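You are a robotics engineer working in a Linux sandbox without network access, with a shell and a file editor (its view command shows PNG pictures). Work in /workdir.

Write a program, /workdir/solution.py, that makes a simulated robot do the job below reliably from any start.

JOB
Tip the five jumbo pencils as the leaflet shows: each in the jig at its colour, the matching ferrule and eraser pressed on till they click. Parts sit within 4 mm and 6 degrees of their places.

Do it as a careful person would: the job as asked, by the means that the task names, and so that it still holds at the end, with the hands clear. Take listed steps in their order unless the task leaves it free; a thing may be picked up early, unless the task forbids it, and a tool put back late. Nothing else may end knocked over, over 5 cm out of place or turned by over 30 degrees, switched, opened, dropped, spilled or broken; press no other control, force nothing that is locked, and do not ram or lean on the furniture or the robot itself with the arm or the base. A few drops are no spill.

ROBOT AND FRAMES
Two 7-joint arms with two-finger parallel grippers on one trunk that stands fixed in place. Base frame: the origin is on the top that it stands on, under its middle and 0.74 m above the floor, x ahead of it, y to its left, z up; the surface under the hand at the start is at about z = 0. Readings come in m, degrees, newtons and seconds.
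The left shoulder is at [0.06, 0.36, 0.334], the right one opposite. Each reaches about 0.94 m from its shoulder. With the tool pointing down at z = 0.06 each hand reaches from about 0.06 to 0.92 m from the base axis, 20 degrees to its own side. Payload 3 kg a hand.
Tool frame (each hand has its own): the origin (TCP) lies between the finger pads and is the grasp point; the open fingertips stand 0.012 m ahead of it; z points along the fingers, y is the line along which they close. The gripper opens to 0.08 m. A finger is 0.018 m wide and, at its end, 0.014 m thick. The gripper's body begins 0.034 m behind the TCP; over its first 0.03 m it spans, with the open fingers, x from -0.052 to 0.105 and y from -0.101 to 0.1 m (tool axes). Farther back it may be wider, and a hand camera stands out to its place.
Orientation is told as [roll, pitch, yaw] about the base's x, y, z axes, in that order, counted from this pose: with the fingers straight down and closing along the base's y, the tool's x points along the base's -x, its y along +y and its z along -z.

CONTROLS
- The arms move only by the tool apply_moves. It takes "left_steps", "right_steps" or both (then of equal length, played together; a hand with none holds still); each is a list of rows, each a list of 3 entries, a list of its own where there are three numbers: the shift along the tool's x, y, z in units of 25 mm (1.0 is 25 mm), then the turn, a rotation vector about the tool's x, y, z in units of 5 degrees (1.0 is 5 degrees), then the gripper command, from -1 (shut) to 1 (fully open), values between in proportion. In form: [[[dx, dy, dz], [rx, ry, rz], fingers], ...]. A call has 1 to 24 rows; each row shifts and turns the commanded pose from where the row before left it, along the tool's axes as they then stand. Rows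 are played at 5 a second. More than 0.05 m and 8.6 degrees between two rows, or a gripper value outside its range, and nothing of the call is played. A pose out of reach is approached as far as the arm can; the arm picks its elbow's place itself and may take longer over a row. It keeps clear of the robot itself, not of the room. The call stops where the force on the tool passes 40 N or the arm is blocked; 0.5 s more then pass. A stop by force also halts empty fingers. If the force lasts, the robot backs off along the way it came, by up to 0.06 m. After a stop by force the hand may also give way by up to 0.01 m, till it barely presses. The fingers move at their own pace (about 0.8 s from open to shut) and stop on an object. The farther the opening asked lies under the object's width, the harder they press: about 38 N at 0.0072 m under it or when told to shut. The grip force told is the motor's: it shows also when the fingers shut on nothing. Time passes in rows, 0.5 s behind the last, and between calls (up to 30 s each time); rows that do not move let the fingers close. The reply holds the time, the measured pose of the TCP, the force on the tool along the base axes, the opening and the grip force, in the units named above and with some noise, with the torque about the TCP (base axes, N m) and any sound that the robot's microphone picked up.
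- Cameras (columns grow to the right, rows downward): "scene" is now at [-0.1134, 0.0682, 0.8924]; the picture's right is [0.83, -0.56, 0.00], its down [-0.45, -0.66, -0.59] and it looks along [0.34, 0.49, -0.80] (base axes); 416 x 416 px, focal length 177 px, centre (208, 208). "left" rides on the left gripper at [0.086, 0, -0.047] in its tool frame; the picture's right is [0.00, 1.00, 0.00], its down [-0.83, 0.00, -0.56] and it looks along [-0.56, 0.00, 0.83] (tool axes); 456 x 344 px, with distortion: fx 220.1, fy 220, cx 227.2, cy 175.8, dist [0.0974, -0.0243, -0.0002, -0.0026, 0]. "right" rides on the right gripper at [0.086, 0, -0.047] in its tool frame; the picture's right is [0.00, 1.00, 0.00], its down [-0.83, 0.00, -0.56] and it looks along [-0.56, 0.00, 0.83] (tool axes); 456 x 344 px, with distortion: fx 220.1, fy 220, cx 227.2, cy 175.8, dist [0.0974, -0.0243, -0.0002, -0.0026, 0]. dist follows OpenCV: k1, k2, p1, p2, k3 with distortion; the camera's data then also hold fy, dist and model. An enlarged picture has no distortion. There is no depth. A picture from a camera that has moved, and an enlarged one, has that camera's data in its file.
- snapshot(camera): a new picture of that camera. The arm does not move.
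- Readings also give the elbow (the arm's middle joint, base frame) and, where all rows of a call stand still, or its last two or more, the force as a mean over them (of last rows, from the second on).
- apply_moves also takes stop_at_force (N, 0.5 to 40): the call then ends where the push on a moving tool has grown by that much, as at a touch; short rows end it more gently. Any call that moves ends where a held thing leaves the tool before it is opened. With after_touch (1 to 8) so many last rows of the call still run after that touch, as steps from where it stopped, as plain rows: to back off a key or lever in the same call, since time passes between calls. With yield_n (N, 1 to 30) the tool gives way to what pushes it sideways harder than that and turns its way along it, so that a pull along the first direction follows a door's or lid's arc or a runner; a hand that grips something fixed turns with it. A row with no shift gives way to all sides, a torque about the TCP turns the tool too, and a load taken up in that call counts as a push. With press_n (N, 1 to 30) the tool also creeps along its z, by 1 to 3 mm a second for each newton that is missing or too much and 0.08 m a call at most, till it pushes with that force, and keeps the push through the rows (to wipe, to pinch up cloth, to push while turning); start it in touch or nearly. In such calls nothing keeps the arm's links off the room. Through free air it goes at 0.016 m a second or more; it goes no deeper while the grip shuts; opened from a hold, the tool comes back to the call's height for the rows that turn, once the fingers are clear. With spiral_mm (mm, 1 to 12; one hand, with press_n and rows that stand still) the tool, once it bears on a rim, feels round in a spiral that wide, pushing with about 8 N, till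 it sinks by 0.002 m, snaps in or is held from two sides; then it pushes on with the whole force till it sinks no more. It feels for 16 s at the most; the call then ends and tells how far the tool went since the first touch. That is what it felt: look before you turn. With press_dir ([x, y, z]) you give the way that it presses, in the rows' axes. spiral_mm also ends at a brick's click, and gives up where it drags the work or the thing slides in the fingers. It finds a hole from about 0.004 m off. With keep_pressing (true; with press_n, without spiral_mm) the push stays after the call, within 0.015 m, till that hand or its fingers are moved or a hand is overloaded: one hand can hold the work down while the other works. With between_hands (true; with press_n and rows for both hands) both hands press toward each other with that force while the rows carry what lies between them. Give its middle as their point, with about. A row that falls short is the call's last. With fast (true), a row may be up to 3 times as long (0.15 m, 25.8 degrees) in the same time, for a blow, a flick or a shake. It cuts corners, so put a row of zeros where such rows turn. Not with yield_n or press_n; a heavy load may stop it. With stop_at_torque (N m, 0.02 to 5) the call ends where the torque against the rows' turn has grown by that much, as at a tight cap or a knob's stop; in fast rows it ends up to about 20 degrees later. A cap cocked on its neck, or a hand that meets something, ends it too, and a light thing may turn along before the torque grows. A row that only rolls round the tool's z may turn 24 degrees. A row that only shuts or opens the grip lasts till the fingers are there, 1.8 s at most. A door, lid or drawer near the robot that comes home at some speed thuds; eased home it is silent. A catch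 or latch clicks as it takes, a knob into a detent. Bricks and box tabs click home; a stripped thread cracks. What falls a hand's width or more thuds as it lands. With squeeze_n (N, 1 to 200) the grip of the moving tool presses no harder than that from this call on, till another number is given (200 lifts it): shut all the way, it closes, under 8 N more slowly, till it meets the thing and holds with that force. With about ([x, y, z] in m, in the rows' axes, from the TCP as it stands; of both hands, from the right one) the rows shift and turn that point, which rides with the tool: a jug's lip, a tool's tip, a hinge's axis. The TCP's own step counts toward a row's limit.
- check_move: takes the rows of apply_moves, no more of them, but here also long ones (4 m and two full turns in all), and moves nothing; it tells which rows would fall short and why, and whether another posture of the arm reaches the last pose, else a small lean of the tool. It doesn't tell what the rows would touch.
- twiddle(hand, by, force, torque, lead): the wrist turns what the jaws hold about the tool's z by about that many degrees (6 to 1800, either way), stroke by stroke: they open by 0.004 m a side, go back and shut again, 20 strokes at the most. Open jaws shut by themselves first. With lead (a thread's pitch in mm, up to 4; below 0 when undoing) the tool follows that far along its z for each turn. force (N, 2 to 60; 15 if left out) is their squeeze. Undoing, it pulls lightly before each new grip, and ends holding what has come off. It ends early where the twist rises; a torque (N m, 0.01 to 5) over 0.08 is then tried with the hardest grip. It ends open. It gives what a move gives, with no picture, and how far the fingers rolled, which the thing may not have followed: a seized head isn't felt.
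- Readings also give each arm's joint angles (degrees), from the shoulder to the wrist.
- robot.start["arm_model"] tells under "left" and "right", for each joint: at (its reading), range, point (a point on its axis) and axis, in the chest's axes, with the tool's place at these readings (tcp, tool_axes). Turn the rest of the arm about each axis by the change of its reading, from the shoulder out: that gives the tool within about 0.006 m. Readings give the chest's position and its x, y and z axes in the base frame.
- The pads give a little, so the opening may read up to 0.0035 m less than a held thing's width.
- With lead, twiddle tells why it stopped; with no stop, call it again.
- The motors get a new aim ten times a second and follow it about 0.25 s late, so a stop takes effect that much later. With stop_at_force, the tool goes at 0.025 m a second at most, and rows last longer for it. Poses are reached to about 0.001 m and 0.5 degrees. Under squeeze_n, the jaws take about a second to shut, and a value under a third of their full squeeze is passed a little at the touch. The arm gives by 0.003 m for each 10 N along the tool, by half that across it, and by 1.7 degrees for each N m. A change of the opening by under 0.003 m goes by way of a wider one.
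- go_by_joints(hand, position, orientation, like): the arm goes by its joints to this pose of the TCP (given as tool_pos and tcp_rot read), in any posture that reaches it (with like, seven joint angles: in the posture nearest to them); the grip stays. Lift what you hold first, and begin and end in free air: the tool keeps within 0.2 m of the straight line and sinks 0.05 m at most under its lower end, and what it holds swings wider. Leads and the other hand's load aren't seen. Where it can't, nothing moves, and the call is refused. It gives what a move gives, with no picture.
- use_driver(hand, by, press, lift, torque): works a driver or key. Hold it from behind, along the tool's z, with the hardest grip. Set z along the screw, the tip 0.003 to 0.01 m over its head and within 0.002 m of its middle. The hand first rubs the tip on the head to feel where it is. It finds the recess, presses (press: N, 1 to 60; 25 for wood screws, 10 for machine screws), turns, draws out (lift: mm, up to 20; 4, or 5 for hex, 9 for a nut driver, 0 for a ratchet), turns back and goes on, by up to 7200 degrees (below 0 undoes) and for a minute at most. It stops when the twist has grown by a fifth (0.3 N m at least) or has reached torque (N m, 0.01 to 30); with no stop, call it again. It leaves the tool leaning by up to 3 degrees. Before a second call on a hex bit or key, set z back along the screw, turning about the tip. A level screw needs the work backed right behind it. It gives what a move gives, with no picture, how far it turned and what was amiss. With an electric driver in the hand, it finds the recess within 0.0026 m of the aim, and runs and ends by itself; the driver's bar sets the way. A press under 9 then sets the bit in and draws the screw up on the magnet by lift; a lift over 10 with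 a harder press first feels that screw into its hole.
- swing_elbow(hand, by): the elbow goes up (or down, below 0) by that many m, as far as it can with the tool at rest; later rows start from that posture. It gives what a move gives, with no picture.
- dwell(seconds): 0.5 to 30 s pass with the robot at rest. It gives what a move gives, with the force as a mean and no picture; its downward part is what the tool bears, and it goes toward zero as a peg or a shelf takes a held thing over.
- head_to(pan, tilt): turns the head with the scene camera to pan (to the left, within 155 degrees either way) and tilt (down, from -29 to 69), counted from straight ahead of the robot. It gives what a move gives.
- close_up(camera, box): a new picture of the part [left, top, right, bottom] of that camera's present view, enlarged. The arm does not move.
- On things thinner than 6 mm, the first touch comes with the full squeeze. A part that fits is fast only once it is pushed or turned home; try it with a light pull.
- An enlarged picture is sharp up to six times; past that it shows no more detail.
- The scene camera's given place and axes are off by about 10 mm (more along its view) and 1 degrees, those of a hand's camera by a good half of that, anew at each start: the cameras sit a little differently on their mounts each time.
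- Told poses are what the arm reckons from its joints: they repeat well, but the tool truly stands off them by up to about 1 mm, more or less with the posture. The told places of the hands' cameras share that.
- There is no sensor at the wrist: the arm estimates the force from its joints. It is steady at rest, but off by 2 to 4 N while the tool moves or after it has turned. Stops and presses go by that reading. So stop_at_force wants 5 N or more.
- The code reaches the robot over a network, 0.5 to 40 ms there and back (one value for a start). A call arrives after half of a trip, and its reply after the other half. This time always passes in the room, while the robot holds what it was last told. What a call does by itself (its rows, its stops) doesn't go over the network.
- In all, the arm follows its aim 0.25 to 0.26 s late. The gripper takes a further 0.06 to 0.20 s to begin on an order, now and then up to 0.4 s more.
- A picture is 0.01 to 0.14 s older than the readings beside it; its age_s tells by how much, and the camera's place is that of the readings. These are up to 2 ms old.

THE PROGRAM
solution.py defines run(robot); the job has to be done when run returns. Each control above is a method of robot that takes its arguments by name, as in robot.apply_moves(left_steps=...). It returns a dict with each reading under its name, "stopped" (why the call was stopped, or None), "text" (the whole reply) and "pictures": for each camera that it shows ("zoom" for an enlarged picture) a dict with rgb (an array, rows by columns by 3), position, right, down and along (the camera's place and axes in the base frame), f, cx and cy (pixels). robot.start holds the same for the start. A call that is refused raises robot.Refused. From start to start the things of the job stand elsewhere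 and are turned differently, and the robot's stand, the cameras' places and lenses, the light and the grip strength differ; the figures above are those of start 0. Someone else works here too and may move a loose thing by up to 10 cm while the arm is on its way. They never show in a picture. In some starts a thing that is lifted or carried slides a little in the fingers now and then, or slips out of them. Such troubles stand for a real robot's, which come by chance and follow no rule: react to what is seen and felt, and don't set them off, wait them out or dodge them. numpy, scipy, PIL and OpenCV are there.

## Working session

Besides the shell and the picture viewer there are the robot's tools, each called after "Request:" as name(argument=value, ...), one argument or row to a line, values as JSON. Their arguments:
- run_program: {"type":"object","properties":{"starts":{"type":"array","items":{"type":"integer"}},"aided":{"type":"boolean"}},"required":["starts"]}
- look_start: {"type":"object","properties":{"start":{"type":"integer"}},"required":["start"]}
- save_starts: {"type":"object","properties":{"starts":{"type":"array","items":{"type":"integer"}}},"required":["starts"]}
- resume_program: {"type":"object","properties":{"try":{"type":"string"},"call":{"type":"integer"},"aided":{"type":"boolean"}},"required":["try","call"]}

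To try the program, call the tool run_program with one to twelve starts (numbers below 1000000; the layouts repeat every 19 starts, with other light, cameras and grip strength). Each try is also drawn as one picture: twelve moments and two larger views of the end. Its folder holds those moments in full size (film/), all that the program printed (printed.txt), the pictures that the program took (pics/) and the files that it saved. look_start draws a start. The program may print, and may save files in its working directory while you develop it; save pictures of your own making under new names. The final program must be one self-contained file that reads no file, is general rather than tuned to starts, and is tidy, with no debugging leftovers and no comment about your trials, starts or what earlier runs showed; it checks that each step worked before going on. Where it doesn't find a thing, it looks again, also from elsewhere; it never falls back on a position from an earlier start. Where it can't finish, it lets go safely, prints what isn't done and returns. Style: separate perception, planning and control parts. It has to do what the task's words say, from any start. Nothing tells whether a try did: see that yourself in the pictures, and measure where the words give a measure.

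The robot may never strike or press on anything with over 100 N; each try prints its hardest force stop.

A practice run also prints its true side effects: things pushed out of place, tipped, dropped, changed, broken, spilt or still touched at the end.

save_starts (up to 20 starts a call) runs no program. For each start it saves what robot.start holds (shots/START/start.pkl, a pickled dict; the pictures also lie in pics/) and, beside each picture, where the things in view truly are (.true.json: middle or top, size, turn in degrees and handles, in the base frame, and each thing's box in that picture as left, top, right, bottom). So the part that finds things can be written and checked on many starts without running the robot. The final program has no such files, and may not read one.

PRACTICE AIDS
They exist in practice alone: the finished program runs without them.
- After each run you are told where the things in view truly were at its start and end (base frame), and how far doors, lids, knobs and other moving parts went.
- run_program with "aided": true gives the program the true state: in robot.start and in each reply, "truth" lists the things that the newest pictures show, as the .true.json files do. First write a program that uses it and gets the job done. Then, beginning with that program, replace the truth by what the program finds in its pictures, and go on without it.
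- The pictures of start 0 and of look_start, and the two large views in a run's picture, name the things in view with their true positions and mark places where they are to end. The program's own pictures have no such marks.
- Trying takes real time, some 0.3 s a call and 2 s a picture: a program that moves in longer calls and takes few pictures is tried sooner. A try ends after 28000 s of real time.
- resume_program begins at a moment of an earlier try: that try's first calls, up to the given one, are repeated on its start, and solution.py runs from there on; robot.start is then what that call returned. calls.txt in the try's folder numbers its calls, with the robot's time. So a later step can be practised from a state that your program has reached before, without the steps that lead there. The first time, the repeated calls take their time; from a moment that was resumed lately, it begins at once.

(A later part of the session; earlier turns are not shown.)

```bash
cd /workdir && ls && wc -l src/*.py && cat src/1_model.py
```

```text
__pycache__
dev
mk.sh
mont.py
pics
runs
shots
solution.py
src
start0
surv.py
  430 src/1_model.py
  215 src/2_views.py
  141 src/3_rods.py
  199 src/4_bench.py
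  199 src/5_motion.py
  255 src/6_grips.py
  179 src/7_control.py
  345 src/8_job.py
 1963 total
"""Tip five jumbo pencils: stand each in the jig at its colour, then press on ferrules and erasers.

The file has five parts: models, perception, planning, control and the job itself.
Lengths are in metres and angles in degrees, in the base frame unless said otherwise.
"""
import itertools
from collections import Counter
from dataclasses import dataclass, field, replace
from functools import cached_property, lru_cache

import cv2
import numpy as np
from scipy.optimize import least_squares
from scipy.spatial.distance import cdist
from scipy.spatial.transform import Rotation

# ======================================================================================
# Models: geometry, the parts, the robot and the bench
# ======================================================================================

X, Y, UP = np.eye(3)
UPRIGHT = 0.85   # a rod whose axis rises more steeply than this stands; otherwise it lies


class Mishap(Exception):
    """A step could not be planned, or did not turn out as intended."""


def unit(vector):
    return vector / np.linalg.norm(vector, axis=-1, keepdims=True)


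def turn(axis, degrees):
    """Rotation matrix about a unit axis (a stack of them for an array of angles)."""
    return Rotation.from_rotvec(np.multiply.outer(np.radians(degrees), axis)).as_matrix()


def angle_between(a, b):
    return np.degrees(np.arccos(np.clip(unit(a) @ unit(b), -1, 1)))


def axes_along(axis):
    """Axes whose z is the given direction and whose y is level."""
    level = np.cross(UP, axis)
    level = unit(level) if np.linalg.norm(level) > 1e-6 else Y
    return np.column_stack([np.cross(level, axis), level, axis])


@dataclass(frozen=True, eq=False)
class Pose:
    p: np.ndarray
    R: np.ndarray = field(default_factory=lambda: np.eye(3))

    def __matmul__(self, other):
        return Pose(self.p + self.R @ other.p, self.R @ other.R)

    def inverse(self):
        return Pose(-self.R.T @ self.p, self.R.T)

    def apply(self, points):
        return np.asarray(points) @ self.R.T + self.p

    def shifted(self, by):
        return Pose(self.p + by, self.R)


@dataclass(frozen=True, eq=False)
class Solid:
    """A box whose cross-section is grown by a radius; with no width, a cylinder along its z."""
    pose: Pose
    half: tuple
    radius: float = 0.0

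    @staticmethod
    def cylinder(start, end, radius):
        start, end = np.asarray(start, float), np.asarray(end, float)
        pose = Pose((start + end) / 2, axes_along(unit(end - start)))
        return Solid(pose, (0, 0, np.linalg.norm(end - start) / 2), radius)

    @staticmethod
    def slab(foot, size, radius=0.0):
        return Solid(foot.shifted(UP * size[2] / 2), tuple(np.divide(size, 2)), radius)

    @property
    def top(self):
        return self.pose.p[2] + self.half[2]

    def distance(self, points):
        return rounded_box_distance((points - self.pose.p) @ self.pose.R, self.half, self.radius)


def rounded_box_distance(local_points, half, radius):
    x, y, z = np.moveaxis(np.abs(local_points) - half, -1, 0)
    return _corner_distance(_corner_distance(x, y) - radius, z)


def _corner_distance(a, b):
    return np.hypot(np.maximum(a, 0), np.maximum(b, 0)) + np.minimum(np.maximum(a, b), 0)


@dataclass(frozen=True)
class Patch:
    """A stretch of a rod that has one tint."""
    circles: tuple                              # (height, radius) of the circles that bound it
    tints: dict = field(default_factory=dict)   # for the colours of part that it does not share
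    shown_below: float = 1.0                    # above this, another patch covers its outline
    swell: float = 0.00005                      # how much thicker or thinner it may look


@dataclass(frozen=True, eq=False)
class Kind:
    """A sort of part. All are round rods; heights count from the rod's foot."""
    name: str
    radius: float
    length: float
    seat: float      # height of the foot over the bench once assembled
    entry: float     # how far it goes into or onto its mate
    bare: float      # length at the foot that the fingers leave free
    patches: tuple


COLOURS = ("red", "yellow", "green", "blue", "purple")   # along the jig, as the leaflet has it
PENCIL = Kind("pencil", 0.0066, 0.138, 0.006, 0.030, 0.108,
              (Patch(((0, 0.0065), (0.130, 0.0065)), shown_below=0.129, swell=0.001),
               Patch(((0.130, 0.0054), (0.137, 0.0054), (0.138, 0.0045)),
                     dict.fromkeys(COLOURS, "wood")),
               Patch(((0.138, 0.002),))))
FERRULE = Kind("ferrule", 0.007, 0.018, 0.136, 0.008, 0.007,
               (Patch(((0, 0.0068), (0.018, 0.0068)), {"yellow": "brass"}),))
ERASER = Kind("eraser", 0.0055, 0.021, 0.146, 0.008, 0.0105,
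              (Patch(((0, 0.0045), (0.001, 0.0054), (0.020, 0.0054), (0.021, 0.0045))),))
KINDS = (PENCIL, FERRULE, ERASER)                        # in the order of the leaflet's steps

JIG_SIZE = (0.052, 0.248, 0.036)
JIG_EARS_SIZE = (0.028, 0.288, 0.009)
JIG_PITCH = 0.048
LABEL_SIZE = (0.012, 0.028)
LABEL_OFFSET = -0.018
BLOCK_SIZE = (0.216, 0.060, 0.032)
BLOCK_PITCH = 0.042
BLOCK_FLOOR = 0.008
BOARD_SIZE = (0.216, 0.090, 0.012)
LEAFLET_SIZE = (0.193, 0.420, 0.265)
MAST = [Solid.cylinder((0, 0, 0), (0, 0, 0.06), 0.055),   # the stand of the scene camera
        Solid(Pose(np.array([0.01, 0, 0.09])), (0.065, 0.035, 0.04), 0.004),
        Solid.cylinder((0, 0, 0.11), (-0.15, 0, 0.95), 0.034)]


def jig_point(colour, across=0.0, height=JIG_SIZE[2]):
    """A point at the station of that colour, in the jig's own frame."""
    return np.array([across, (2 - COLOURS.index(colour)) * JIG_PITCH, height])


@dataclass(eq=False)
class Part:
    """Its pose lies at the middle of its foot, z along it; None while its place is unknown."""
    kind: Kind
    colour: str
    pose: Pose = None
    fitted: bool = False
    sense: int = 0   # a tip's ends look alike, yet one alone clicks: its foot (1), its top (-1)

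    def __str__(self):
        return f"{self.colour} {self.kind.name}"

    @property
    def axis(self):
        return self.pose.R[:, 2]

    @property
    def upright(self):
        return self.axis[2] > UPRIGHT

    @property
    def inverted(self):
        return self.upright and self.sense < 0

    @property
    def stacked(self):
        return self.upright and self.pose.p[2] > PENCIL.bare

    @property
    def span(self):
        """The stretch of its length to go by in pictures."""
        if self.stacked:
            return self.kind.entry, 1
        return (self.kind.length - 0.05 if self.upright else -1), 1

    @property
    def middle(self):
        return self.at(self.kind.length / 2)

    @property
    def ends(self):
        return np.array([self.at(0), self.at(self.kind.length)])

    @property
    def poses(self):
        """The poses to grip it by: plumb if it stands; if a tip lies, with either end as foot."""
        if self.upright:
            return [Pose(self.at(self.kind.bare + 0.01) - UP * (self.kind.bare + 0.01))]
        ends = np.maximum(self.ends, (-np.inf, -np.inf, self.kind.radius))
        both = [Pose(foot, axes_along(unit(top - foot))) for foot, top in (ends, ends[::-1])]
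        if self.kind is PENCIL or self.sense:
            return [both[int(self.sense < 0)]]
        return both

    def note(self, pose):
        """Take a new pose. What is known of its ends holds if it is still about where it was."""
        now = replace(self, pose=pose)
        stayed = pose and self.pose and np.linalg.norm(now.middle - self.middle) < 0.03
        self.sense *= round(now.axis @ self.axis) if stayed else 0
        self.pose = pose

    def at(self, height):
        return self.pose.p + self.axis * height

    def solid(self):
        return Solid.cylinder(*self.ends, self.kind.radius + 0.0015)


@dataclass
class Bench:
    """What is known of the things around the robot."""
    parts: list
    jig: Pose = None
    leaflets: list = field(default_factory=list)
    trays: list = field(default_factory=list)     # the pencil block and the tip board
    clutter: list = field(default_factory=list)

    def part(self, kind, colour):
        return next(p for p in self.parts if p.kind is kind and p.colour == colour)

    def stack(self, part):
        """The parts of the same colour that go under this one, from the jig up."""
        return [self.part(kind, part.colour) for kind in KINDS[:KINDS.index(part.kind)]]

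    def seat(self, part):
        return Pose(self.jig.apply(jig_point(part.colour, height=part.kind.seat)))

    def loose_parts(self):
        return [part for part in self.parts if part.pose is not None and not part.fitted]

    def ready_parts(self):
        """The parts that are still to be fitted and have all that goes under them in place."""
        return [part for part in self.parts
                if not part.fitted and all(under.fitted for under in self.stack(part))]

    def seated_solids(self, part):
        """The other parts that may be in their seats by the time this one is due."""
        return [replace(other, pose=self.seat(other)).solid() for other in self.parts
                if other.kind.seat < part.kind.seat
                or other.kind is part.kind and other.colour != part.colour]

    def jig_solids(self):
        if self.jig is None:
            return []
        return [Solid.slab(self.jig, size, 0.0005) for size in (JIG_SIZE, JIG_EARS_SIZE)]

    def block_holes(self):
        return [block.pose.apply(X * step * BLOCK_PITCH) for block in self.trays
                if block.top > BOARD_SIZE[2] + 0.005 for step in range(-2, 3)]

    def walls(self):
        """Bounds for the arms: the bench's depth, and their own room or that of the kit."""
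        across = 0.0 if self.jig is None else self.jig.p[1]
        middles = (X * 1.71, X * -1.3, Y * (1 + max(0.7, across + 0.55)),
                   Y * (-1 + min(-0.7, across - 0.7)))
        return [Solid(Pose(middle), (1, 1, 2)) for middle in middles]

    def furniture(self):
        return MAST + self.walls() + self.jig_solids() + self.leaflets + self.trays + self.clutter

    def part_solids(self, without=()):
        names = [str(part) for part in without]
        return [p.solid() for p in self.parts if p.pose is not None and str(p) not in names]

    def solids(self, without=()):
        return self.furniture() + self.part_solids(without)

    def rested(self, kind, pose):
        """A part's pose, raised if it was seen lower than the surface under it allows."""
        middle = pose.apply(UP * kind.length / 2)
        if pose.R[2, 2] > UPRIGHT:
            return pose.shifted(UP * max(0, -pose.p[2]))
        return pose.shifted(UP * np.clip(self.ground(middle) + kind.radius - middle[2], 0, 0.004))

    def ground(self, point):
        """Height of the surface under a point."""
        spot = np.array([point[0], point[1], 0.004])
        return max([s.top for s in self.jig_solids() + self.trays if s.distance(spot) < -s.radius],
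                   default=0.0)


def leaflet_solids(foot):
    """The two leaning faces of a tent card."""
    depth, width, height = LEAFLET_SIZE
    lean = np.degrees(np.arctan2(depth / 2, height))
    half = (0.002, width / 2 + 0.004, np.hypot(depth / 2, height) / 2 + 0.008)
    return [Solid(foot @ Pose(np.array([side * depth / 4, 0, height / 2]), turn(Y, -side * lean)),
                  half, 0.006) for side in (-1, 1)]


FULL_OPENING = 0.08
FINGERTIP = 0.012
FINGER_HALF_WIDTH = 0.009
PAD_CORNER = (0.009, 0.0094, 0.0109)
TOOL_DOWN = np.diag([-1.0, 1.0, -1.0])
CAMERA_MOUNT = Pose(np.array([0.086, 0, -0.047]), turn(Y, -34.2) @ turn(UP, 90))


def tool_axes(yaw, pitch):
    """Tool pointing down; a positive pitch leans the hand away from its camera's side."""
    return turn(UP, yaw) @ turn(Y, pitch) @ TOOL_DOWN


def _box_skin(x, y, z, spacing):
    ticks = [np.linspace(a, b, int(np.ceil((b - a) / spacing)) + 1) for a, b in (x, y, z)]
    grid = np.stack(np.meshgrid(*ticks, indexing="ij"), -1)
    skin = np.ones(grid.shape[:3], bool)
    skin[1:-1, 1:-1, 1:-1] = False
    return grid[skin]


def finger_points(opening):
    """Points on the finger at +y, in the tool frame."""
    width = (-FINGER_HALF_WIDTH, FINGER_HALF_WIDTH)
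    return np.vstack([_box_skin(width, (0, 0.0145), (-0.009, FINGERTIP), 0.0055),
                      _box_skin((-0.01, 0.01), (0.008, 0.021), (-0.019, -0.012), 0.008),
                      _box_skin((-0.011, 0.011), (0.01, 0.026), (-0.036, -0.022), 0.008)
                      ]) + Y * opening / 2


@lru_cache(maxsize=None)
def hand_points(opening):
    """Points on the hand in the tool frame, and the margin that each has to keep."""
    finger = finger_points(opening)
    body = np.vstack([_box_skin((-0.019, 0.019), (-0.1, 0.1), (-0.066, -0.036), 0.0125),
                      _box_skin((-0.029, 0.029), (-0.1, 0.1), (-0.16, -0.08), 0.017),
                      _box_skin((-0.052, -0.03), (-0.016, 0.016), (-0.098, -0.048), 0.012),
                      _box_skin((-0.075, -0.04), (-0.08, 0.08), (-0.14, -0.13), 0.02),
                      _box_skin((0.03, 0.08), (-0.005, 0.005), (-0.09, -0.074), 0.012),
                      CAMERA_MOUNT.apply(_box_skin((-0.012, 0.012), (-0.012, 0.012),
                                                   (-0.028, -0.004), 0.012))])
    points = np.vstack([finger, finger * (1, -1, 1), body])
    return points, np.r_[np.zeros(2 * len(finger)), np.full(len(body), 0.004)]


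class ArmModel:
    """Kinematics and bulk of an arm. The left one is the mirror image of the right one."""

    UPPER = np.array([0.0825, 0, 0.316])
    FORE = np.array([-0.0825, 0, 0.384])
    HAND = np.array([-0.088, 0, 0.207])
    # Balls (x, y, z, radius) that fill the links, in the frames of `_frames`.
    BALLS = (((0, 0, -0.3, 0.07), (0, 0, -0.24, 0.066), (0, 0, -0.18, 0.062), (0, 0, -0.12, 0.062),
              (-0.07, 0, -0.3, 0.095)),
             ((0, 0.06, 0, 0.065), (0, -0.06, 0, 0.065), (0, 0.035, -0.07, 0.06),
              (0, -0.035, -0.07, 0.06)),
             ((0, 0, 0.08, 0.07), (0, 0, 0.16, 0.062), (0.03, 0, 0.24, 0.07),
              (0.0825, 0.055, 0.316, 0.06), (0.0825, -0.055, 0.316, 0.06)),
             ((0, 0, -0.3, 0.065), (0, 0, -0.22, 0.06), (0, 0.05, -0.14, 0.045),
              (0, -0.05, -0.14, 0.045), (0, 0.07, -0.07, 0.042), (0, -0.07, -0.07, 0.042),
              (0, 0.075, 0, 0.054), (0, -0.075, 0, 0.054), (0, 0.035, 0, 0.054),
              (0, -0.035, 0, 0.054), (0, 0, 0, 0.055)),
             ((-0.044, 0, 0, 0.054), (-0.088, 0, -0.035, 0.05), (-0.088, 0, 0.01, 0.048),
              (-0.088, 0, 0.045, 0.047), (-0.088, 0, 0.075, 0.047)))
    TRUNK = slice(0, 9)        # the balls of base and shoulder
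    WRIST = slice(-10, None)   # the balls next to the hand

    def __init__(self, description, chest):
        self.shoulder = np.add(chest, description["point"][0])
        self.limits = np.array(description["range"])
        self.side = np.sign(self.shoulder[1])
        self._mirror = np.diag([1.0, -self.side, 1.0])

    def _frames(self, joints):
        turns = Rotation.from_rotvec(np.radians(joints)[:, None] * [UP, Y, UP, Y, UP, Y, UP])
        first, second, third, fourth, fifth, sixth, seventh = turns.as_matrix()
        origin = np.zeros(3)
        upper = first @ second @ third
        fore = upper @ fourth
        wrist = upper @ self.UPPER + fore @ self.FORE
        hand = fore @ fifth @ sixth
        return [Pose(origin), Pose(origin, first), Pose(origin, upper), Pose(wrist, fore @ fifth),
                Pose(wrist, hand), Pose(wrist + hand @ self.HAND, hand @ seventh)]

    def tool(self, joints):
        tool = self._frames(joints)[-1]
        return Pose(self._mirror @ tool.p + self.shoulder, self._mirror @ tool.R @ self._mirror)

    def balls(self, joints):
        centres = [frame.apply(np.array(balls)[:, :3])
                   for frame, balls in zip(self._frames(joints), self.BALLS)]
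        radii = np.array([ball[3] for balls in self.BALLS for ball in balls])
        return np.vstack(centres) @ self._mirror + self.shoulder, radii

    def postures(self, tool, margin=4.0):
        """Joint angles that reach a tool pose, one row each, found by stepping the last joint."""
        last = np.arange(self.limits[6, 0], self.limits[6, 1], 3.0)
        hand = self._mirror @ tool.R @ self._mirror @ turn(UP, -last)
        wrist = self._mirror @ (tool.p - self.shoulder) - hand @ self.HAND
        upper, fore = np.linalg.norm(self.UPPER), np.linalg.norm(self.FORE)
        bend = ((wrist ** 2).sum(1) - upper ** 2 - fore ** 2) / (2 * upper * fore)
        fourth = np.degrees(np.arccos(np.clip(bend, -1, 1))) + angle_between(self.UPPER, self.FORE)
        in_fore = turn(Y, -fourth) @ self.UPPER + self.FORE
        in_hand = np.einsum("nji,nj->ni", hand, wrist)
        fold = in_fore[:, 2] / np.hypot(in_hand[:, 0], in_hand[:, 2])
        rows = np.flatnonzero((np.abs(bend) < 0.96) & (np.abs(fold) < 1))
        if not len(rows):
            return np.empty((0, 7))
        sense = np.repeat([1, -1], len(rows))
        rows = np.tile(rows, 2)
        last, hand, fourth, in_fore, in_hand, fold = (
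            values[rows] for values in (last, hand, fourth, in_fore, in_hand, fold))
        sixth = np.degrees(sense * np.arccos(fold) - np.arctan2(in_hand[:, 0], in_hand[:, 2]))
        folded = np.einsum("nij,nj->ni", turn(Y, sixth), in_hand)
        fifth = np.degrees(np.arctan2(0, in_fore[:, 0]) - np.arctan2(folded[:, 1], folded[:, 0]))
        arm = hand @ turn(Y, -sixth) @ turn(UP, -fifth) @ turn(Y, -fourth)
        shoulder = np.degrees([np.arctan2(arm[:, 1, 2], arm[:, 0, 2]),
                               np.arccos(np.clip(arm[:, 2, 2], -1, 1)),
                               np.arctan2(arm[:, 2, 1], -arm[:, 2, 0])]).T
        joints = np.column_stack([shoulder, fourth, fifth, sixth, last])
        joints = np.vstack([joints, joints * (1, -1, 1, 1, 1, 1, 1) + (180, 0, 180, 0, 0, 0, 0)])
        joints[:, :6] = (joints[:, :6] + 180) % 360 - 180
        return joints[self.slack(joints).min(1) > margin]

    def slack(self, joints):
        """How far each joint is from its nearer limit."""
        return np.minimum(joints - self.limits[:, 0], self.limits[:, 1] - joints)
```

```bash
cd /workdir && cat src/5_motion.py
```

```text
# ======================================================================================
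# Planning: where the arms may go, and how a part is gripped
# ======================================================================================

TRAVEL_HEIGHT = 0.19    # what the hand and its load clear on their way, if they can
PLUMB_RISE = 0.03       # the hand stops this far over its goal for a look, then goes straight down
HAND_GAP = 0.0008
ARM_GAPS = (0.012, 0.015, 0.02, 0.038)  # limb to things, hand to limb, wrist to trunk, arm to arm
TRAVEL_GAPS = (0.012, 0.02, 0.015, 0.02, 0.045)   # the hand's gap and the arm's, on longer ways
PARKED = np.array([-40.0, -45.0, 0.0, 140.0, 0.0, 85.0, 0.0])


class Obstacles:
    """Solids, stacked for quick distance queries."""

    def __init__(self, solids):
        self._middle = np.array([s.pose.p for s in solids])[:, None]
        self._axes = np.array([s.pose.R for s in solids])
        self._half = np.array([s.half for s in solids], float)[:, None]
        self._radius = np.array([s.radius for s in solids])[:, None]

    def _distances(self, points, which=slice(None)):
        local = (points - self._middle[which]) @ self._axes[which]
        return rounded_box_distance(local, self._half[which], self._radius[which])

    def gaps(self, points, margins=0.0, reach=0.03):
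        """The least gap between the points and each solid that may be within reach of them."""
        centre = points.mean(0, keepdims=True)
        spread = np.max(np.linalg.norm(points - centre, axis=1) + margins)
        near = self._distances(centre)[:, 0] < spread + reach
        return (self._distances(points, near) - margins).min(1)


class Room:
    """The free space of one arm, with its fingers at some opening and perhaps a load."""

    def __init__(self, model, solids, other_arm, opening, load=None, shunned=()):
        self.model = model
        self._obstacles = Obstacles(solids)
        self._other_arm = other_arm
        self._shunned = shunned   # tool poses that have been tried in vain
        self._points, self._margins = hand_points(round(opening, 3))
        if load is not None:
            heights = np.linspace(0.007, load.part.kind.length - 0.007, 14)
            self._points = np.vstack([self._points, load.grip.apply(np.outer(heights, UP))])
            self._margins = np.r_[self._margins, np.full(len(heights), 0.007)]

    def lowest(self, tool):
        return (tool.apply(self._points)[:, 2] - self._margins).min()

    def hand_gaps(self, tool):
        return self._obstacles.gaps(tool.apply(self._points), self._margins)

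    def hand_gap(self, tool):
        return self.hand_gaps(tool).min(initial=self.lowest(tool))

    def crowding(self, tool):
        """A cost that grows as things come close to the hand; infinite if they would touch."""
        gaps = self.hand_gaps(tool)
        if gaps.min(initial=self.lowest(tool)) < HAND_GAP:
            return np.inf
        tight, near = (np.sum(np.maximum(0, 1 - gaps / reach) ** 2) for reach in (0.008, 0.03))
        repeats = sum(np.linalg.norm(tool.p - old.p) < 0.02 and np.linalg.norm(tool.R - old.R) < 0.8
                      for old in self._shunned)
        return 4 * tight + near + 2 * repeats

    def arm_gaps(self, joints):
        """The gaps that a posture leaves, in the order of ARM_GAPS."""
        centres, radii = self.model.balls(joints)
        hand = self.model.tool(joints).apply(self._points[::2]), self._margins[::2]
        trunk, wrist = self.model.TRUNK, self.model.WRIST
        limb = centres[trunk.stop:], radii[trunk.stop:]
        return np.array([
            self._obstacles.gaps(*limb).min(initial=(limb[0][:, 2] - limb[1]).min()),
            _ball_gap(hand, (centres[:wrist.start], radii[:wrist.start])),
            _ball_gap((centres[wrist], radii[wrist]), (centres[trunk], radii[trunk])),
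            min(_ball_gap(hand, self._other_arm), _ball_gap(limb, self._other_arm))])

    def posture(self, tool, near=None):
        """A clear posture for a tool pose: an easy one, or one that follows on from `near`."""
        if self.hand_gap(tool) < HAND_GAP:
            return None
        options = self.model.postures(tool, margin=6.0 if near is None else 3.0)
        cost = self.strain(options)
        if near is not None:
            change = joint_distance(options, near)
            options, cost = options[change < 35], (cost + change / 10)[change < 35]
        return next((joints for joints in options[np.argsort(cost)[:24:2]]
                     if (self.arm_gaps(joints) > ARM_GAPS).all()), None)

    def strain(self, joints):
        """How awkward a posture is: near its limits, twisted, across, stretched or folded."""
        cramped = np.maximum(0, 1 - self.model.slack(joints) / 25) ** 2
        twisted = (joints[..., 2] / 70) ** 2 + (joints[..., 4] / 90) ** 2
        beyond = np.maximum(0, (joints[..., [0, 3, 5]] - (45, 100, 20)) * (1, -1, -1) / 25) ** 2
        return 3 * cramped.sum(-1) + twisted + beyond.sum(-1)

    def unease(self, joints):
        """The strain of a posture, and a cost for coming near the other arm."""
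        return self.strain(joints) + 100 * max(0, 0.055 - self.arm_gaps(joints)[-1])

    def lookouts(self, tool, joints):
        """Poses left and right of a tool pose, from which the camera sees what is under it."""
        across = tool.R[:, 1]
        back = 0.03 * max(0, unit(tool.R @ CAMERA_MOUNT.p)[2]) * np.cross(across, UP)
        for share in (1, 0.6, 0.3) if self.lowest(tool) > 0.1 else ():
            tools = [tool.shifted(share * (back + across * aside))
                     for aside in np.linspace(-0.025, 0.025, 5)]
            if all(self.hand_gap(each) > 0.005 and self.posture(each, joints) is not None
                   for each in tools):
                return tools[::4]
        return [tool]

    def climb(self, joints, height, drift):
        """The posture after the tool has risen as much of that height as it can, and the rise."""
        start, risen = self.model.tool(joints), 0.0
        for rise in np.linspace(PLUMB_RISE, height, 2 + int(height / 0.025)):
            higher = self.posture(raised(start, rise, drift), near=joints)
            if higher is None:
                break
            joints, risen = higher, rise
        return joints, risen

    def route(self, start, goal):
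        """Postures that lead from start to goal on straight lines in joint space."""
        def gaps_at(joints):
            return np.r_[self.hand_gap(self.model.tool(joints)), self.arm_gaps(joints)]

        def is_free(joints):
            wanted = [gaps + 0.0005 * joint_distance(joints, end) for end, gaps in ends]
            return self.model.tool(joints).R[2, 2] < 0.1 \
                and (gaps_at(joints) > np.min([TRAVEL_GAPS, *wanted], axis=0)).all()

        ends = [(joints, gaps_at(joints) - 0.002) for joints in (start, goal)]
        for stops in self._detours(start, goal):
            legs = list(zip([start] + stops, stops + [goal]))
            if all(map(is_free, itertools.chain(stops, *(_samples(a, b) for a, b in legs)))):
                return [stop for a, b in legs
                        for stop in np.linspace(a, b, 2 + int(joint_distance(a, b) / 45))[1:]]
        raise Mishap("no free way for the arm")

    def _detours(self, start, goal):
        yield []
        for rise in (0.06, 0.12, 0.2):
            higher = [self.posture(self.model.tool(q).shifted(UP * rise)) for q in (start, goal)]
            higher = [q for q in higher if q is not None]
            yield from ([q] for q in higher)
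            yield higher
        chance = np.random.default_rng(0)
        low, high = (self.model.limits + (10, -10)).T
        for spread in np.linspace(8, 45, 400):
            for around in ([(start + goal) / 2], [start, goal]):
                yield [np.clip(q + chance.normal(0, spread, 7), low, high) for q in around]


def _samples(start, goal):
    """Postures between two others, spread out at first and then filling in."""
    samples = np.linspace(start, goal, 3 + int(joint_distance(start, goal) / 1.5))[1:-1]
    return itertools.chain(*(samples[first::4] for first in (3, 1, 2, 0)))


def _ball_gap(some, others):
    return (cdist(some[0], others[0]) - some[1][:, None] - others[1]).min()


def joint_distance(a, b):
    """The largest change of a joint, counting less for those that move the hand less."""
    return (np.abs(a - b) * (1, 1, 1, 1, 0.6, 0.6, 0.4)).max(-1)


def raised(tool, rise, drift):
    """A tool pose on the way up: plumb at first, then drifting sideways as it rises."""
    return tool.shifted(UP * rise + drift * max(0, rise - PLUMB_RISE))


def viewpoint(target, yaw, pitch, distance):
    """The tool pose from which the hand camera looks straight at a point."""
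    axes = tool_axes(yaw, pitch)
    return Pose(target - axes @ CAMERA_MOUNT.apply(UP * distance), axes)


def station(ahead, across):
    """The tool pose from which the hand camera looks down on the bench from high up."""
    return viewpoint(np.array([ahead, across, 0]), 0, 34, 0.43)


def calibration_postures(room, target, count=9):
    """Postures from which the camera sees a point in ways that differ as much as possible."""
    tools = [viewpoint(target, yaw, pitch, distance) for distance in (0.27, 0.35, 0.43)
             for yaw in range(-180, 180, 30) for pitch in (0, 20, 40, 55)]
    options = [(tool, room.posture(tool)) for tool in tools if room.hand_gap(tool) > 0.02]
    options = [(tool, q) for tool, q in options if q is not None and room.strain(q) < 1.5]
    chosen = options[:1]
    while len(chosen) < min(count, len(options)):
        chosen.append(max(options, key=lambda option: min(
            np.linalg.norm(option[0].R - tool.R) for tool, _ in chosen)))
    return sorted((q for _, q in chosen), key=lambda q: q[-1])
```

```bash
cd /workdir && cat src/6_grips.py
```

```text
# --- Grips, and the ways down to a part and to its seat

APPROACH_OPENING = 0.026
UPRIGHT_SLANTS = (0, 12, -12, 25, -25, 38, 48)
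RIGHTING_SLANTS = (-42, -48, -55, -63, 63, -72, 72)
LYING_SLANTS = (90, -78, 78, -63, 63, -48, 48)


@dataclass
class Load:
    part: Part
    grip: Pose   # the part's pose in the tool frame


@dataclass
class Descent:
    """A tool pose, and the posture above it from which the tool goes down."""
    tool: Pose
    hover: np.ndarray
    cost: float


def grip_pose(kind, slant, lying, bare):
    """A part between the pads, slanted against the fingers, with its foot sticking out."""
    axes = tool_axes(0, slant).T
    out = -axes[:, 2]
    side = 1 if out[0] > 0 else -1
    through = UP * 0.004
    if lying:
        lowest_corner = np.array([-side * FINGER_HALF_WIDTH, 0, FINGERTIP])
        through = lowest_corner + side * np.cross(Y, out) * (kind.radius - 0.0015)
    to_edges = ((side * FINGER_HALF_WIDTH, 0, FINGERTIP) - through)[::2]
    in_pads = (np.abs(to_edges) / np.maximum(np.abs(out[::2]), 1e-6)).min()
    return Pose(through + out * (in_pads + bare + 0.003 * min(1, abs(slant) / 35)), axes)


def grips(part, for_seating):
    """The ways of holding a part as it stands or lies."""
    kind = part.kind
    if part.upright and not part.inverted:
        return [grip_pose(kind, slant, False, kind.bare) for slant in UPRIGHT_SLANTS]
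    if for_seating or part.inverted:
        return [grip_pose(kind, slant, True, kind.bare) for slant in RIGHTING_SLANTS]
    return list(fetching_grips(kind))


def fetching_grips(kind):
    """Grips that only serve to shift a lying part: a tip may also be held askew or end to end."""
    middle = Pose(UP * kind.length / 2)
    offsets = (0, 0.035, -0.035) if kind is PENCIL else (0, 0.005, -0.005, 0.009, -0.009)
    for slant, offset in itertools.product(LYING_SLANTS, offsets):
        at_middle = grip_pose(kind, slant, True, kind.length / 2 - 0.012 + offset) @ middle
        inside = min(FINGER_HALF_WIDTH - abs(at_middle.p[0]), FINGERTIP - at_middle.p[2])
        for skew in range(0, 360, 180 if kind is PENCIL else 10):
            if kind is PENCIL or inside > (0.002 if 10 < skew % 90 < 80 else -0.001):
                yield Pose(at_middle.p, at_middle.R @ turn(X, skew)) @ middle.inverse()


def is_askew(grip):
    return abs(grip.R[1, 2]) > 0.1


def opening_for(grip):
    """How wide the fingers stand while they pass a part."""
    return APPROACH_OPENING + min(0.008, 0.02 * abs(grip.R[1, 2]))


def tools_around(poses, grip):
    """The tool poses that hold a part at these poses in this grip, closing along a level line."""
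    return [Pose(pose.p, pose.R @ spin) @ grip.inverse() for pose in poses
            for spin in turn(UP, range(0, 360, 10 if pose.R[2, 2] > UPRIGHT else 180))]


def tool_on(poses, grip, planned):
    """A planned tool pose, moved to where the part or its seat has now been seen."""
    return min(tools_around(poses, grip), key=lambda tool: np.linalg.norm(tool.R - planned.R))


def between_pads(part, tool, opening, planned):
    """How a part sits in the tool once the fingers have centred it, foot and top as planned."""
    middle, axis = tool.inverse().apply(part.middle) * (1, 0, 1), part.axis @ tool.R
    askew = opening > 2 * part.kind.radius + 0.001
    axis = unit(axis * (1, askew, 1)) * np.sign(axis @ planned.R[:, 2])
    level = unit(np.cross(axis, planned.R[:, 0]))
    return Pose(middle - axis * part.kind.length / 2,
                np.column_stack([np.cross(level, axis), level, axis]))


def best_descent(room, poses, grip, budget=np.inf):
    """The roomiest and easiest descent to a part at one of these poses; None if over budget."""
    options = [(room.crowding(tool) + (angle_between(tool.R[:, 2], -UP) / 45) ** 2, tool)
               for tool in tools_around(poses, grip)]
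    best = None
    for cost, tool in sorted(options, key=lambda option: option[0]):
        joints = room.posture(tool) if cost < budget else None
        if joints is None:
            continue
        below = room.unease(joints)
        wanted = TRAVEL_HEIGHT + np.linalg.norm(grip.p) - tool.p[2]
        outward = unit((tool.p - room.model.shoulder) * (1, 1, 0))
        for lean in (0, 0.4, 0.8):
            if cost + lean + below < budget:
                hover, rise = room.climb(joints, wanted, lean * outward)
                whole = cost + lean + max(below, room.unease(hover)) + 20 * (wanted - rise)
                if rise >= min(0.06, wanted) and whole < budget:
                    best, budget = Descent(tool, hover, whole), whole - 0.05
    return best


def free_places(solids, kind, lying, around, count=9):
    """Poses for a part, standing or lying, on the clearest spots of the bench."""
    obstacles = Obstacles(solids)
    spots = [np.array([x, around[1] + y, 0.0])
             for x in np.arange(0.18, 0.47, 0.02) for y in np.arange(-0.5, 0.5, 0.02)]

    def room_at(spot):
        low, high = (obstacles.gaps((spot + UP * height)[None], reach=0.17).min(initial=0.17)
                     for height in (0.005, 0.1))
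        return min(low - kind.length / 2, 0.4 * high) - 0.03 * np.linalg.norm(spot - around)

    chosen = []
    for spot in sorted(spots, key=room_at, reverse=True):
        if len(chosen) < count and all(np.linalg.norm(spot - other) > 0.09 for other in chosen):
            chosen.append(spot)
    poses = [Pose(spot) for spot in chosen]
    if lying:
        poses = [Pose(spot + UP * kind.radius - axis * kind.length / 2, axes_along(axis))
                 for spot in chosen for axis in turn(UP, range(0, 360, 30)) @ X]
    spine = np.outer(np.linspace(0, kind.length, 12), UP)
    return [pose for pose in poses if obstacles.gaps(pose.apply(spine)).min(initial=1) > 0.02]


@dataclass
class Move:
    """A part to pick, by which arm and how, and the places to leave it at (none for its seat)."""
    part: Part
    side: str
    grip: Pose
    descent: Descent
    cost: float
    places: list = None


def easy_cost(part):
    """Where seating a part costs more than this, other moves that may ease it come first."""
    return 7.0 if part.upright else 10.0


class Planner:
    """Decides which part is to go where next."""

    def __init__(self, bench, models):
        self.bench = bench
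        self.models = models
        self.shunned = []   # the tool poses of attempts that have not succeeded
        self._shifts = Counter()
        self._foreseen = set()

    def room(self, side, solids, opening=APPROACH_OPENING, load=None):
        """An arm's room while the other one is parked."""
        other = next(model for name, model in self.models.items() if name != side)
        return Room(self.models[side], solids, other.balls(PARKED), opening, load, self.shunned)

    def next_move(self, due):
        """A move that seats one of the parts that are due, or that makes way for that."""
        move = next(filter(None, self._moves(due)), None)
        if move is None:
            raise Mishap(f"there is no way to grip the {due[0]}")
        self._shifts[move.part] += bool(move.places)
        return move

    def places(self, part, lying):
        solids = self.bench.solids([part]) + self.bench.seated_solids(part)
        return free_places(solids, part.kind, lying, self.bench.jig.p)

    def _moves(self, due):
        """Moves in their order of preference, with None for those that are not possible."""
        yield from (self._aside(part, np.inf) for part in due if part.inverted)
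        due = [part for part in due if not part.inverted]
        tips = [p for p in self.bench.loose_parts() if p.kind is not PENCIL]
        if any(part.kind is PENCIL for part in due):
            for tip in filter(self._gets_cornered, tips):
                yield self._aside(tip, easy_cost(tip))
        neighbours = sorted((np.linalg.norm(tip.middle - part.middle), index)
                            for index, tip in enumerate(tips) for part in due if tip not in due)
        for share in (1, 1.5, np.inf):
            for part in due:
                yield self._seating(part, self.bench.solids([part]), share * easy_cost(part))
            for part in due + [tips[index] for distance, index in neighbours if distance < 0.05]:
                yield self._aside(part, share * easy_cost(part) - 2)

    def _picks(self, part, for_seating, solids, budget):
        """The easiest beginnings of a move."""
        poses, picks = part.poses if for_seating else part.poses[:1], []
        for side, grip in itertools.product(self.models, grips(part, for_seating)):
            room, doubt = self.room(side, solids, opening_for(grip)), 3 * is_askew(grip)
            if descent := best_descent(room, poses, grip, budget - doubt):
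                picks.append(Move(part, side, grip, descent, descent.cost + doubt))
                budget = budget if for_seating else min(budget, picks[-1].cost + 3)
        return sorted(picks, key=lambda pick: pick.cost)[:14]

    def _complete(self, picks, places, solids, budget):
        """The easiest whole move that begins with one of these picks; None if over budget."""
        best = None
        for pick in picks:
            room = self.room(pick.side, solids, opening_for(pick.grip))
            goals = places or [self.bench.seat(pick.part)]
            if put := best_descent(room, goals, pick.grip, budget - pick.cost):
                best = replace(pick, cost=pick.cost + put.cost, places=places)
                budget = best.cost - 0.1
        return best

    def _seating(self, part, solids, budget):
        return self._complete(self._picks(part, True, solids, budget), None, solids, budget)

    def _later_solids(self, part):
        """What may stand around a part by the time it is due."""
        gone = [p for p in self.bench.parts if p.fitted or p.kind.seat < part.kind.seat]
        return self.bench.solids([part, *gone]) + self.bench.seated_solids(part)

    def _gets_cornered(self, tip):
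        """Whether a tip will be hard to get at once the pencils stand in the jig; asked once."""
        if tip in self._foreseen:
            return False
        self._foreseen.add(tip)
        return self._seating(tip, self._later_solids(tip), easy_cost(tip)) is None

    def _rated_places(self, part):
        """Free places for a part, each with the cost of seating the part from there."""
        there = [replace(part, pose=place)
                 for place in self.places(part, part.inverted or not part.upright)]
        costs = {moved.pose: np.inf for moved in there}
        for side, sample in itertools.product(self.models, there[:1]):
            room = self.room(side, self._later_solids(part))
            puts = {grip: put.cost for grip in grips(sample, True)
                    if (put := best_descent(room, [self.bench.seat(part)], grip))}
            for grip, moved in itertools.product(sorted(puts, key=puts.get)[:5:2], there):
                if pick := best_descent(room, moved.poses, grip, costs[moved.pose] - puts[grip]):
                    costs[moved.pose] = pick.cost + puts[grip]
        return costs

    def _aside(self, part, budget):
        """A move to a free place from which the part is easy to seat."""
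        if self._shifts[part] >= (1 if np.isfinite(budget) else 6):
            return None
        solids = self.bench.solids([part])
        picks = self._picks(part, False, solids, budget)
        costs = self._rated_places(part) if picks else {}
        least = min(costs.values(), default=0)
        choices = ([place for place in costs if costs[place] <= least + slack]
                   for slack in (1.5, 4, budget))
        return next(filter(None, (self._complete(picks, places, solids, budget)
                                  for places in choices if places)), None)
```

```bash
cd /workdir && cat src/7_control.py
```

```text
# ======================================================================================
# Control: one arm with its gripper and its camera
# ======================================================================================

class Arm:
    ROW_SHIFT = 0.025
    ROW_TURN = 5.0
    ROWS_PER_CALL = 24

    def __init__(self, robot, side, readings):
        self.side = side
        self.model = ArmModel(readings["arm_model"][side], readings["chest position"])
        self.lens = Lens()
        self.load = None
        self.clicked = False
        self.hover = None           # the pose in free air from which the hand has gone down
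        self._robot = robot
        self._readings = readings   # shared by both arms
        self._camera = readings["pictures"][side]
        self._fingers = 1.0
        self._offsets = []          # of the tool's place as the pictures tell it from its reading

    def _reading(self, name):
        return np.array(self._readings[f"{self.side}_{name}"], float)

    @property
    def tool(self):
        turned = Rotation.from_euler("xyz", self._reading("tcp_rot"), degrees=True)
        offset = np.median(self._offsets or [np.zeros(3)], axis=0) + UP * self.lens.level
        return Pose(self._reading("tool_pos") + offset, turned.as_matrix() @ TOOL_DOWN)

    @property
    def load_pose(self):
        return self.tool @ self.load.grip

    @property
    def joints(self):
        return self._reading("joint angles")

    @property
    def opening(self):
        return float(self._reading("opening"))

    def holds(self, kind, grip):
        """Whether the opening is that of such a part in that grip."""
        widest = np.hypot(2 * kind.radius, kind.length * is_askew(grip))
        return 2 * kind.radius - 0.005 < self.opening < widest + 0.002

    def has_load(self):
        return self.load is not None and self.holds(self.load.part.kind, self.load.grip)

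    def _command(self, control, **arguments):
        try:
            reply = control(**arguments)
        except self._robot.Refused as refusal:
            raise Mishap(f"the {self.side} arm refused: {refusal}") from refusal
        self._readings.update(reply)
        self.clicked |= any(sound in str(reply.get("heard")) for sound in ("snap", "click"))
        return reply

    def _row(self, shift=(0, 0, 0), twist=(0, 0, 0)):
        return [np.divide(shift, self.ROW_SHIFT).tolist(), np.divide(twist, self.ROW_TURN).tolist(),
                self._fingers]

    def _rows_to(self, goal, step):
        start = self.tool
        shift = goal.p - start.p
        twist = Rotation.from_matrix(start.R.T @ goal.R).as_rotvec()
        count = 1 + int(max(np.linalg.norm(shift) / step,
                            np.degrees(np.linalg.norm(twist)) / self.ROW_TURN))
        count = min(count, self.ROWS_PER_CALL - 1)
        axes = start.R @ Rotation.from_rotvec(np.outer(np.arange(count) / count, twist)).as_matrix()
        return [self._row(shift @ now / count, np.degrees(twist) / count) for now in axes]

    def _play(self, rows, **options):
        return self._command(self._robot.apply_moves, **{f"{self.side}_steps": rows}, **options)

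    def _check(self, reply):
        if reply["stopped"]:
            raise Mishap(f"the {self.side} arm stopped: {reply['stopped']}")

    def _go(self, rows, **options):
        self._check(self._play(rows + [self._row()], **options))

    def follow(self, postures):
        """Go by the joints through these postures."""
        self.hover = None
        for joints in postures:
            tool = self.model.tool(joints)
            angles = Rotation.from_matrix(tool.R @ TOOL_DOWN).as_euler("xyz", degrees=True)
            try:
                reply = self._command(self._robot.go_by_joints, hand=self.side, like=joints.tolist(),
                                      position=tool.p.tolist(), orientation=angles.tolist())
            except Mishap:
                self._trace(joints)
            else:
                self._check(reply)
        self._go([])
        self.hover = self.tool

    def _trace(self, goal):
        """Lead the tool, step by step, along the way that it would take by the joints."""
        count = 2 + int(joint_distance(self.joints, goal) / 6)
        for joints in np.linspace(self.joints, goal, count)[1:]:
            self.glide(self.model.tool(joints))
            astray = self.model.balls(self.joints)[0] - self.model.balls(joints)[0]
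            if np.linalg.norm(astray[self.model.WRIST], axis=1).max() > 0.04:
                raise Mishap(f"the {self.side} arm strays from its way")

    def can_reach(self, goal):
        reply = self._robot.check_move(**{f"{self.side}_steps": self._rows_to(goal, 0.02)})
        return "fall short" not in reply["text"]

    def glide(self, goal, step=0.02, **options):
        """Go straight to a pose."""
        self._go(self._rows_to(goal, step), **options)
        if np.linalg.norm(self.tool.p - goal.p) > 0.006:
            raise Mishap(f"the {self.side} arm fell short")

    def head_for(self, goal):
        """Go straight to a pose, or as near to it as the arm gets."""
        self._go(self._rows_to(goal, 0.02))

    def edge(self, shift):
        """Shift slowly without turning; a touch on the way is a mishap."""
        self.glide(self.tool.shifted(shift), step=0.003, stop_at_force=9)

    def lift(self):
        """Go gently straight up, out of a hole or away from a part."""
        self._play(self._rows_to(self.tool.shifted(UP * PLUMB_RISE), 0.005), stop_at_force=20)

    def lower(self, depth):
        """Go down slowly until something is touched, by that depth at most."""
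        self._play(self._rows_to(self.tool.shifted(-UP * depth), 0.0015), stop_at_force=7)

    def press(self, force):
        """Press straight down with a set force."""
        down = (-UP @ self.tool.R).tolist()
        self._play([self._row()] * 12, press_n=force, press_dir=down)

    def set_fingers(self, opening):
        fingers = float(2 * opening / FULL_OPENING - 1)
        if fingers != self._fingers:
            self._fingers = fingers
            self._play([self._row()] * 4)

    def picture(self, box=(0, 0, 1, 1)):
        """An enlarged picture; the box is given in fractions of the camera's view."""
        height, width = self._camera["rgb"].shape[:2]
        box = np.multiply(box, (width, height, width, height)).tolist()
        shot = self._robot.close_up(camera=self.side, box=box)["pictures"]["zoom"]
        axes = Rotation.from_matrix(np.column_stack([shot["right"], shot["down"], shot["along"]]))
        told = Pose(np.array(shot["position"]), axes.as_matrix())
        self._offsets.append((told @ CAMERA_MOUNT.inverse()).p - self._reading("tool_pos"))
        return View(np.asarray(shot["rgb"], np.uint8), shot["f"],
                    np.array([shot["cx"], shot["cy"]]) - 0.5, told, self.lens, self.opening)

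    def picture_of(self, points, border):
        """An enlarged picture of these points and a border around them."""
        local = (self.tool @ CAMERA_MOUNT @ self.lens.correction).inverse().apply(points)
        scale = self._camera["f"] / np.maximum(local[:, 2:], 0.03)
        pixels = local[:, :2] * scale + (self._camera["cx"], self._camera["cy"])
        low, high = (pixels - border * scale).min(0), (pixels + border * scale).max(0)
        size = np.array(self._camera["rgb"].shape[1::-1])
        half = np.clip(((high - low) / size).max(), 1 / 6, 1) / 2
        middle = np.clip((low + high) / 2 / size, half, 1 - half)
        return self.picture(np.r_[middle - half, middle + half].clip(0, 1))

    def panorama(self):
        """The camera's whole view, three times as sharp as a single picture."""
        wide = self.picture()
        if self.lens.gains is None:
            self.lens.gains = grey_balance(wide.rgb)
        edges = ((0, 0.35), (0.32, 0.68), (0.65, 1))
        tiles = [self.picture((left, top, right, bottom))
                 for left, right in edges for top, bottom in edges]
        return stitch(wide, tiles, 3)
```

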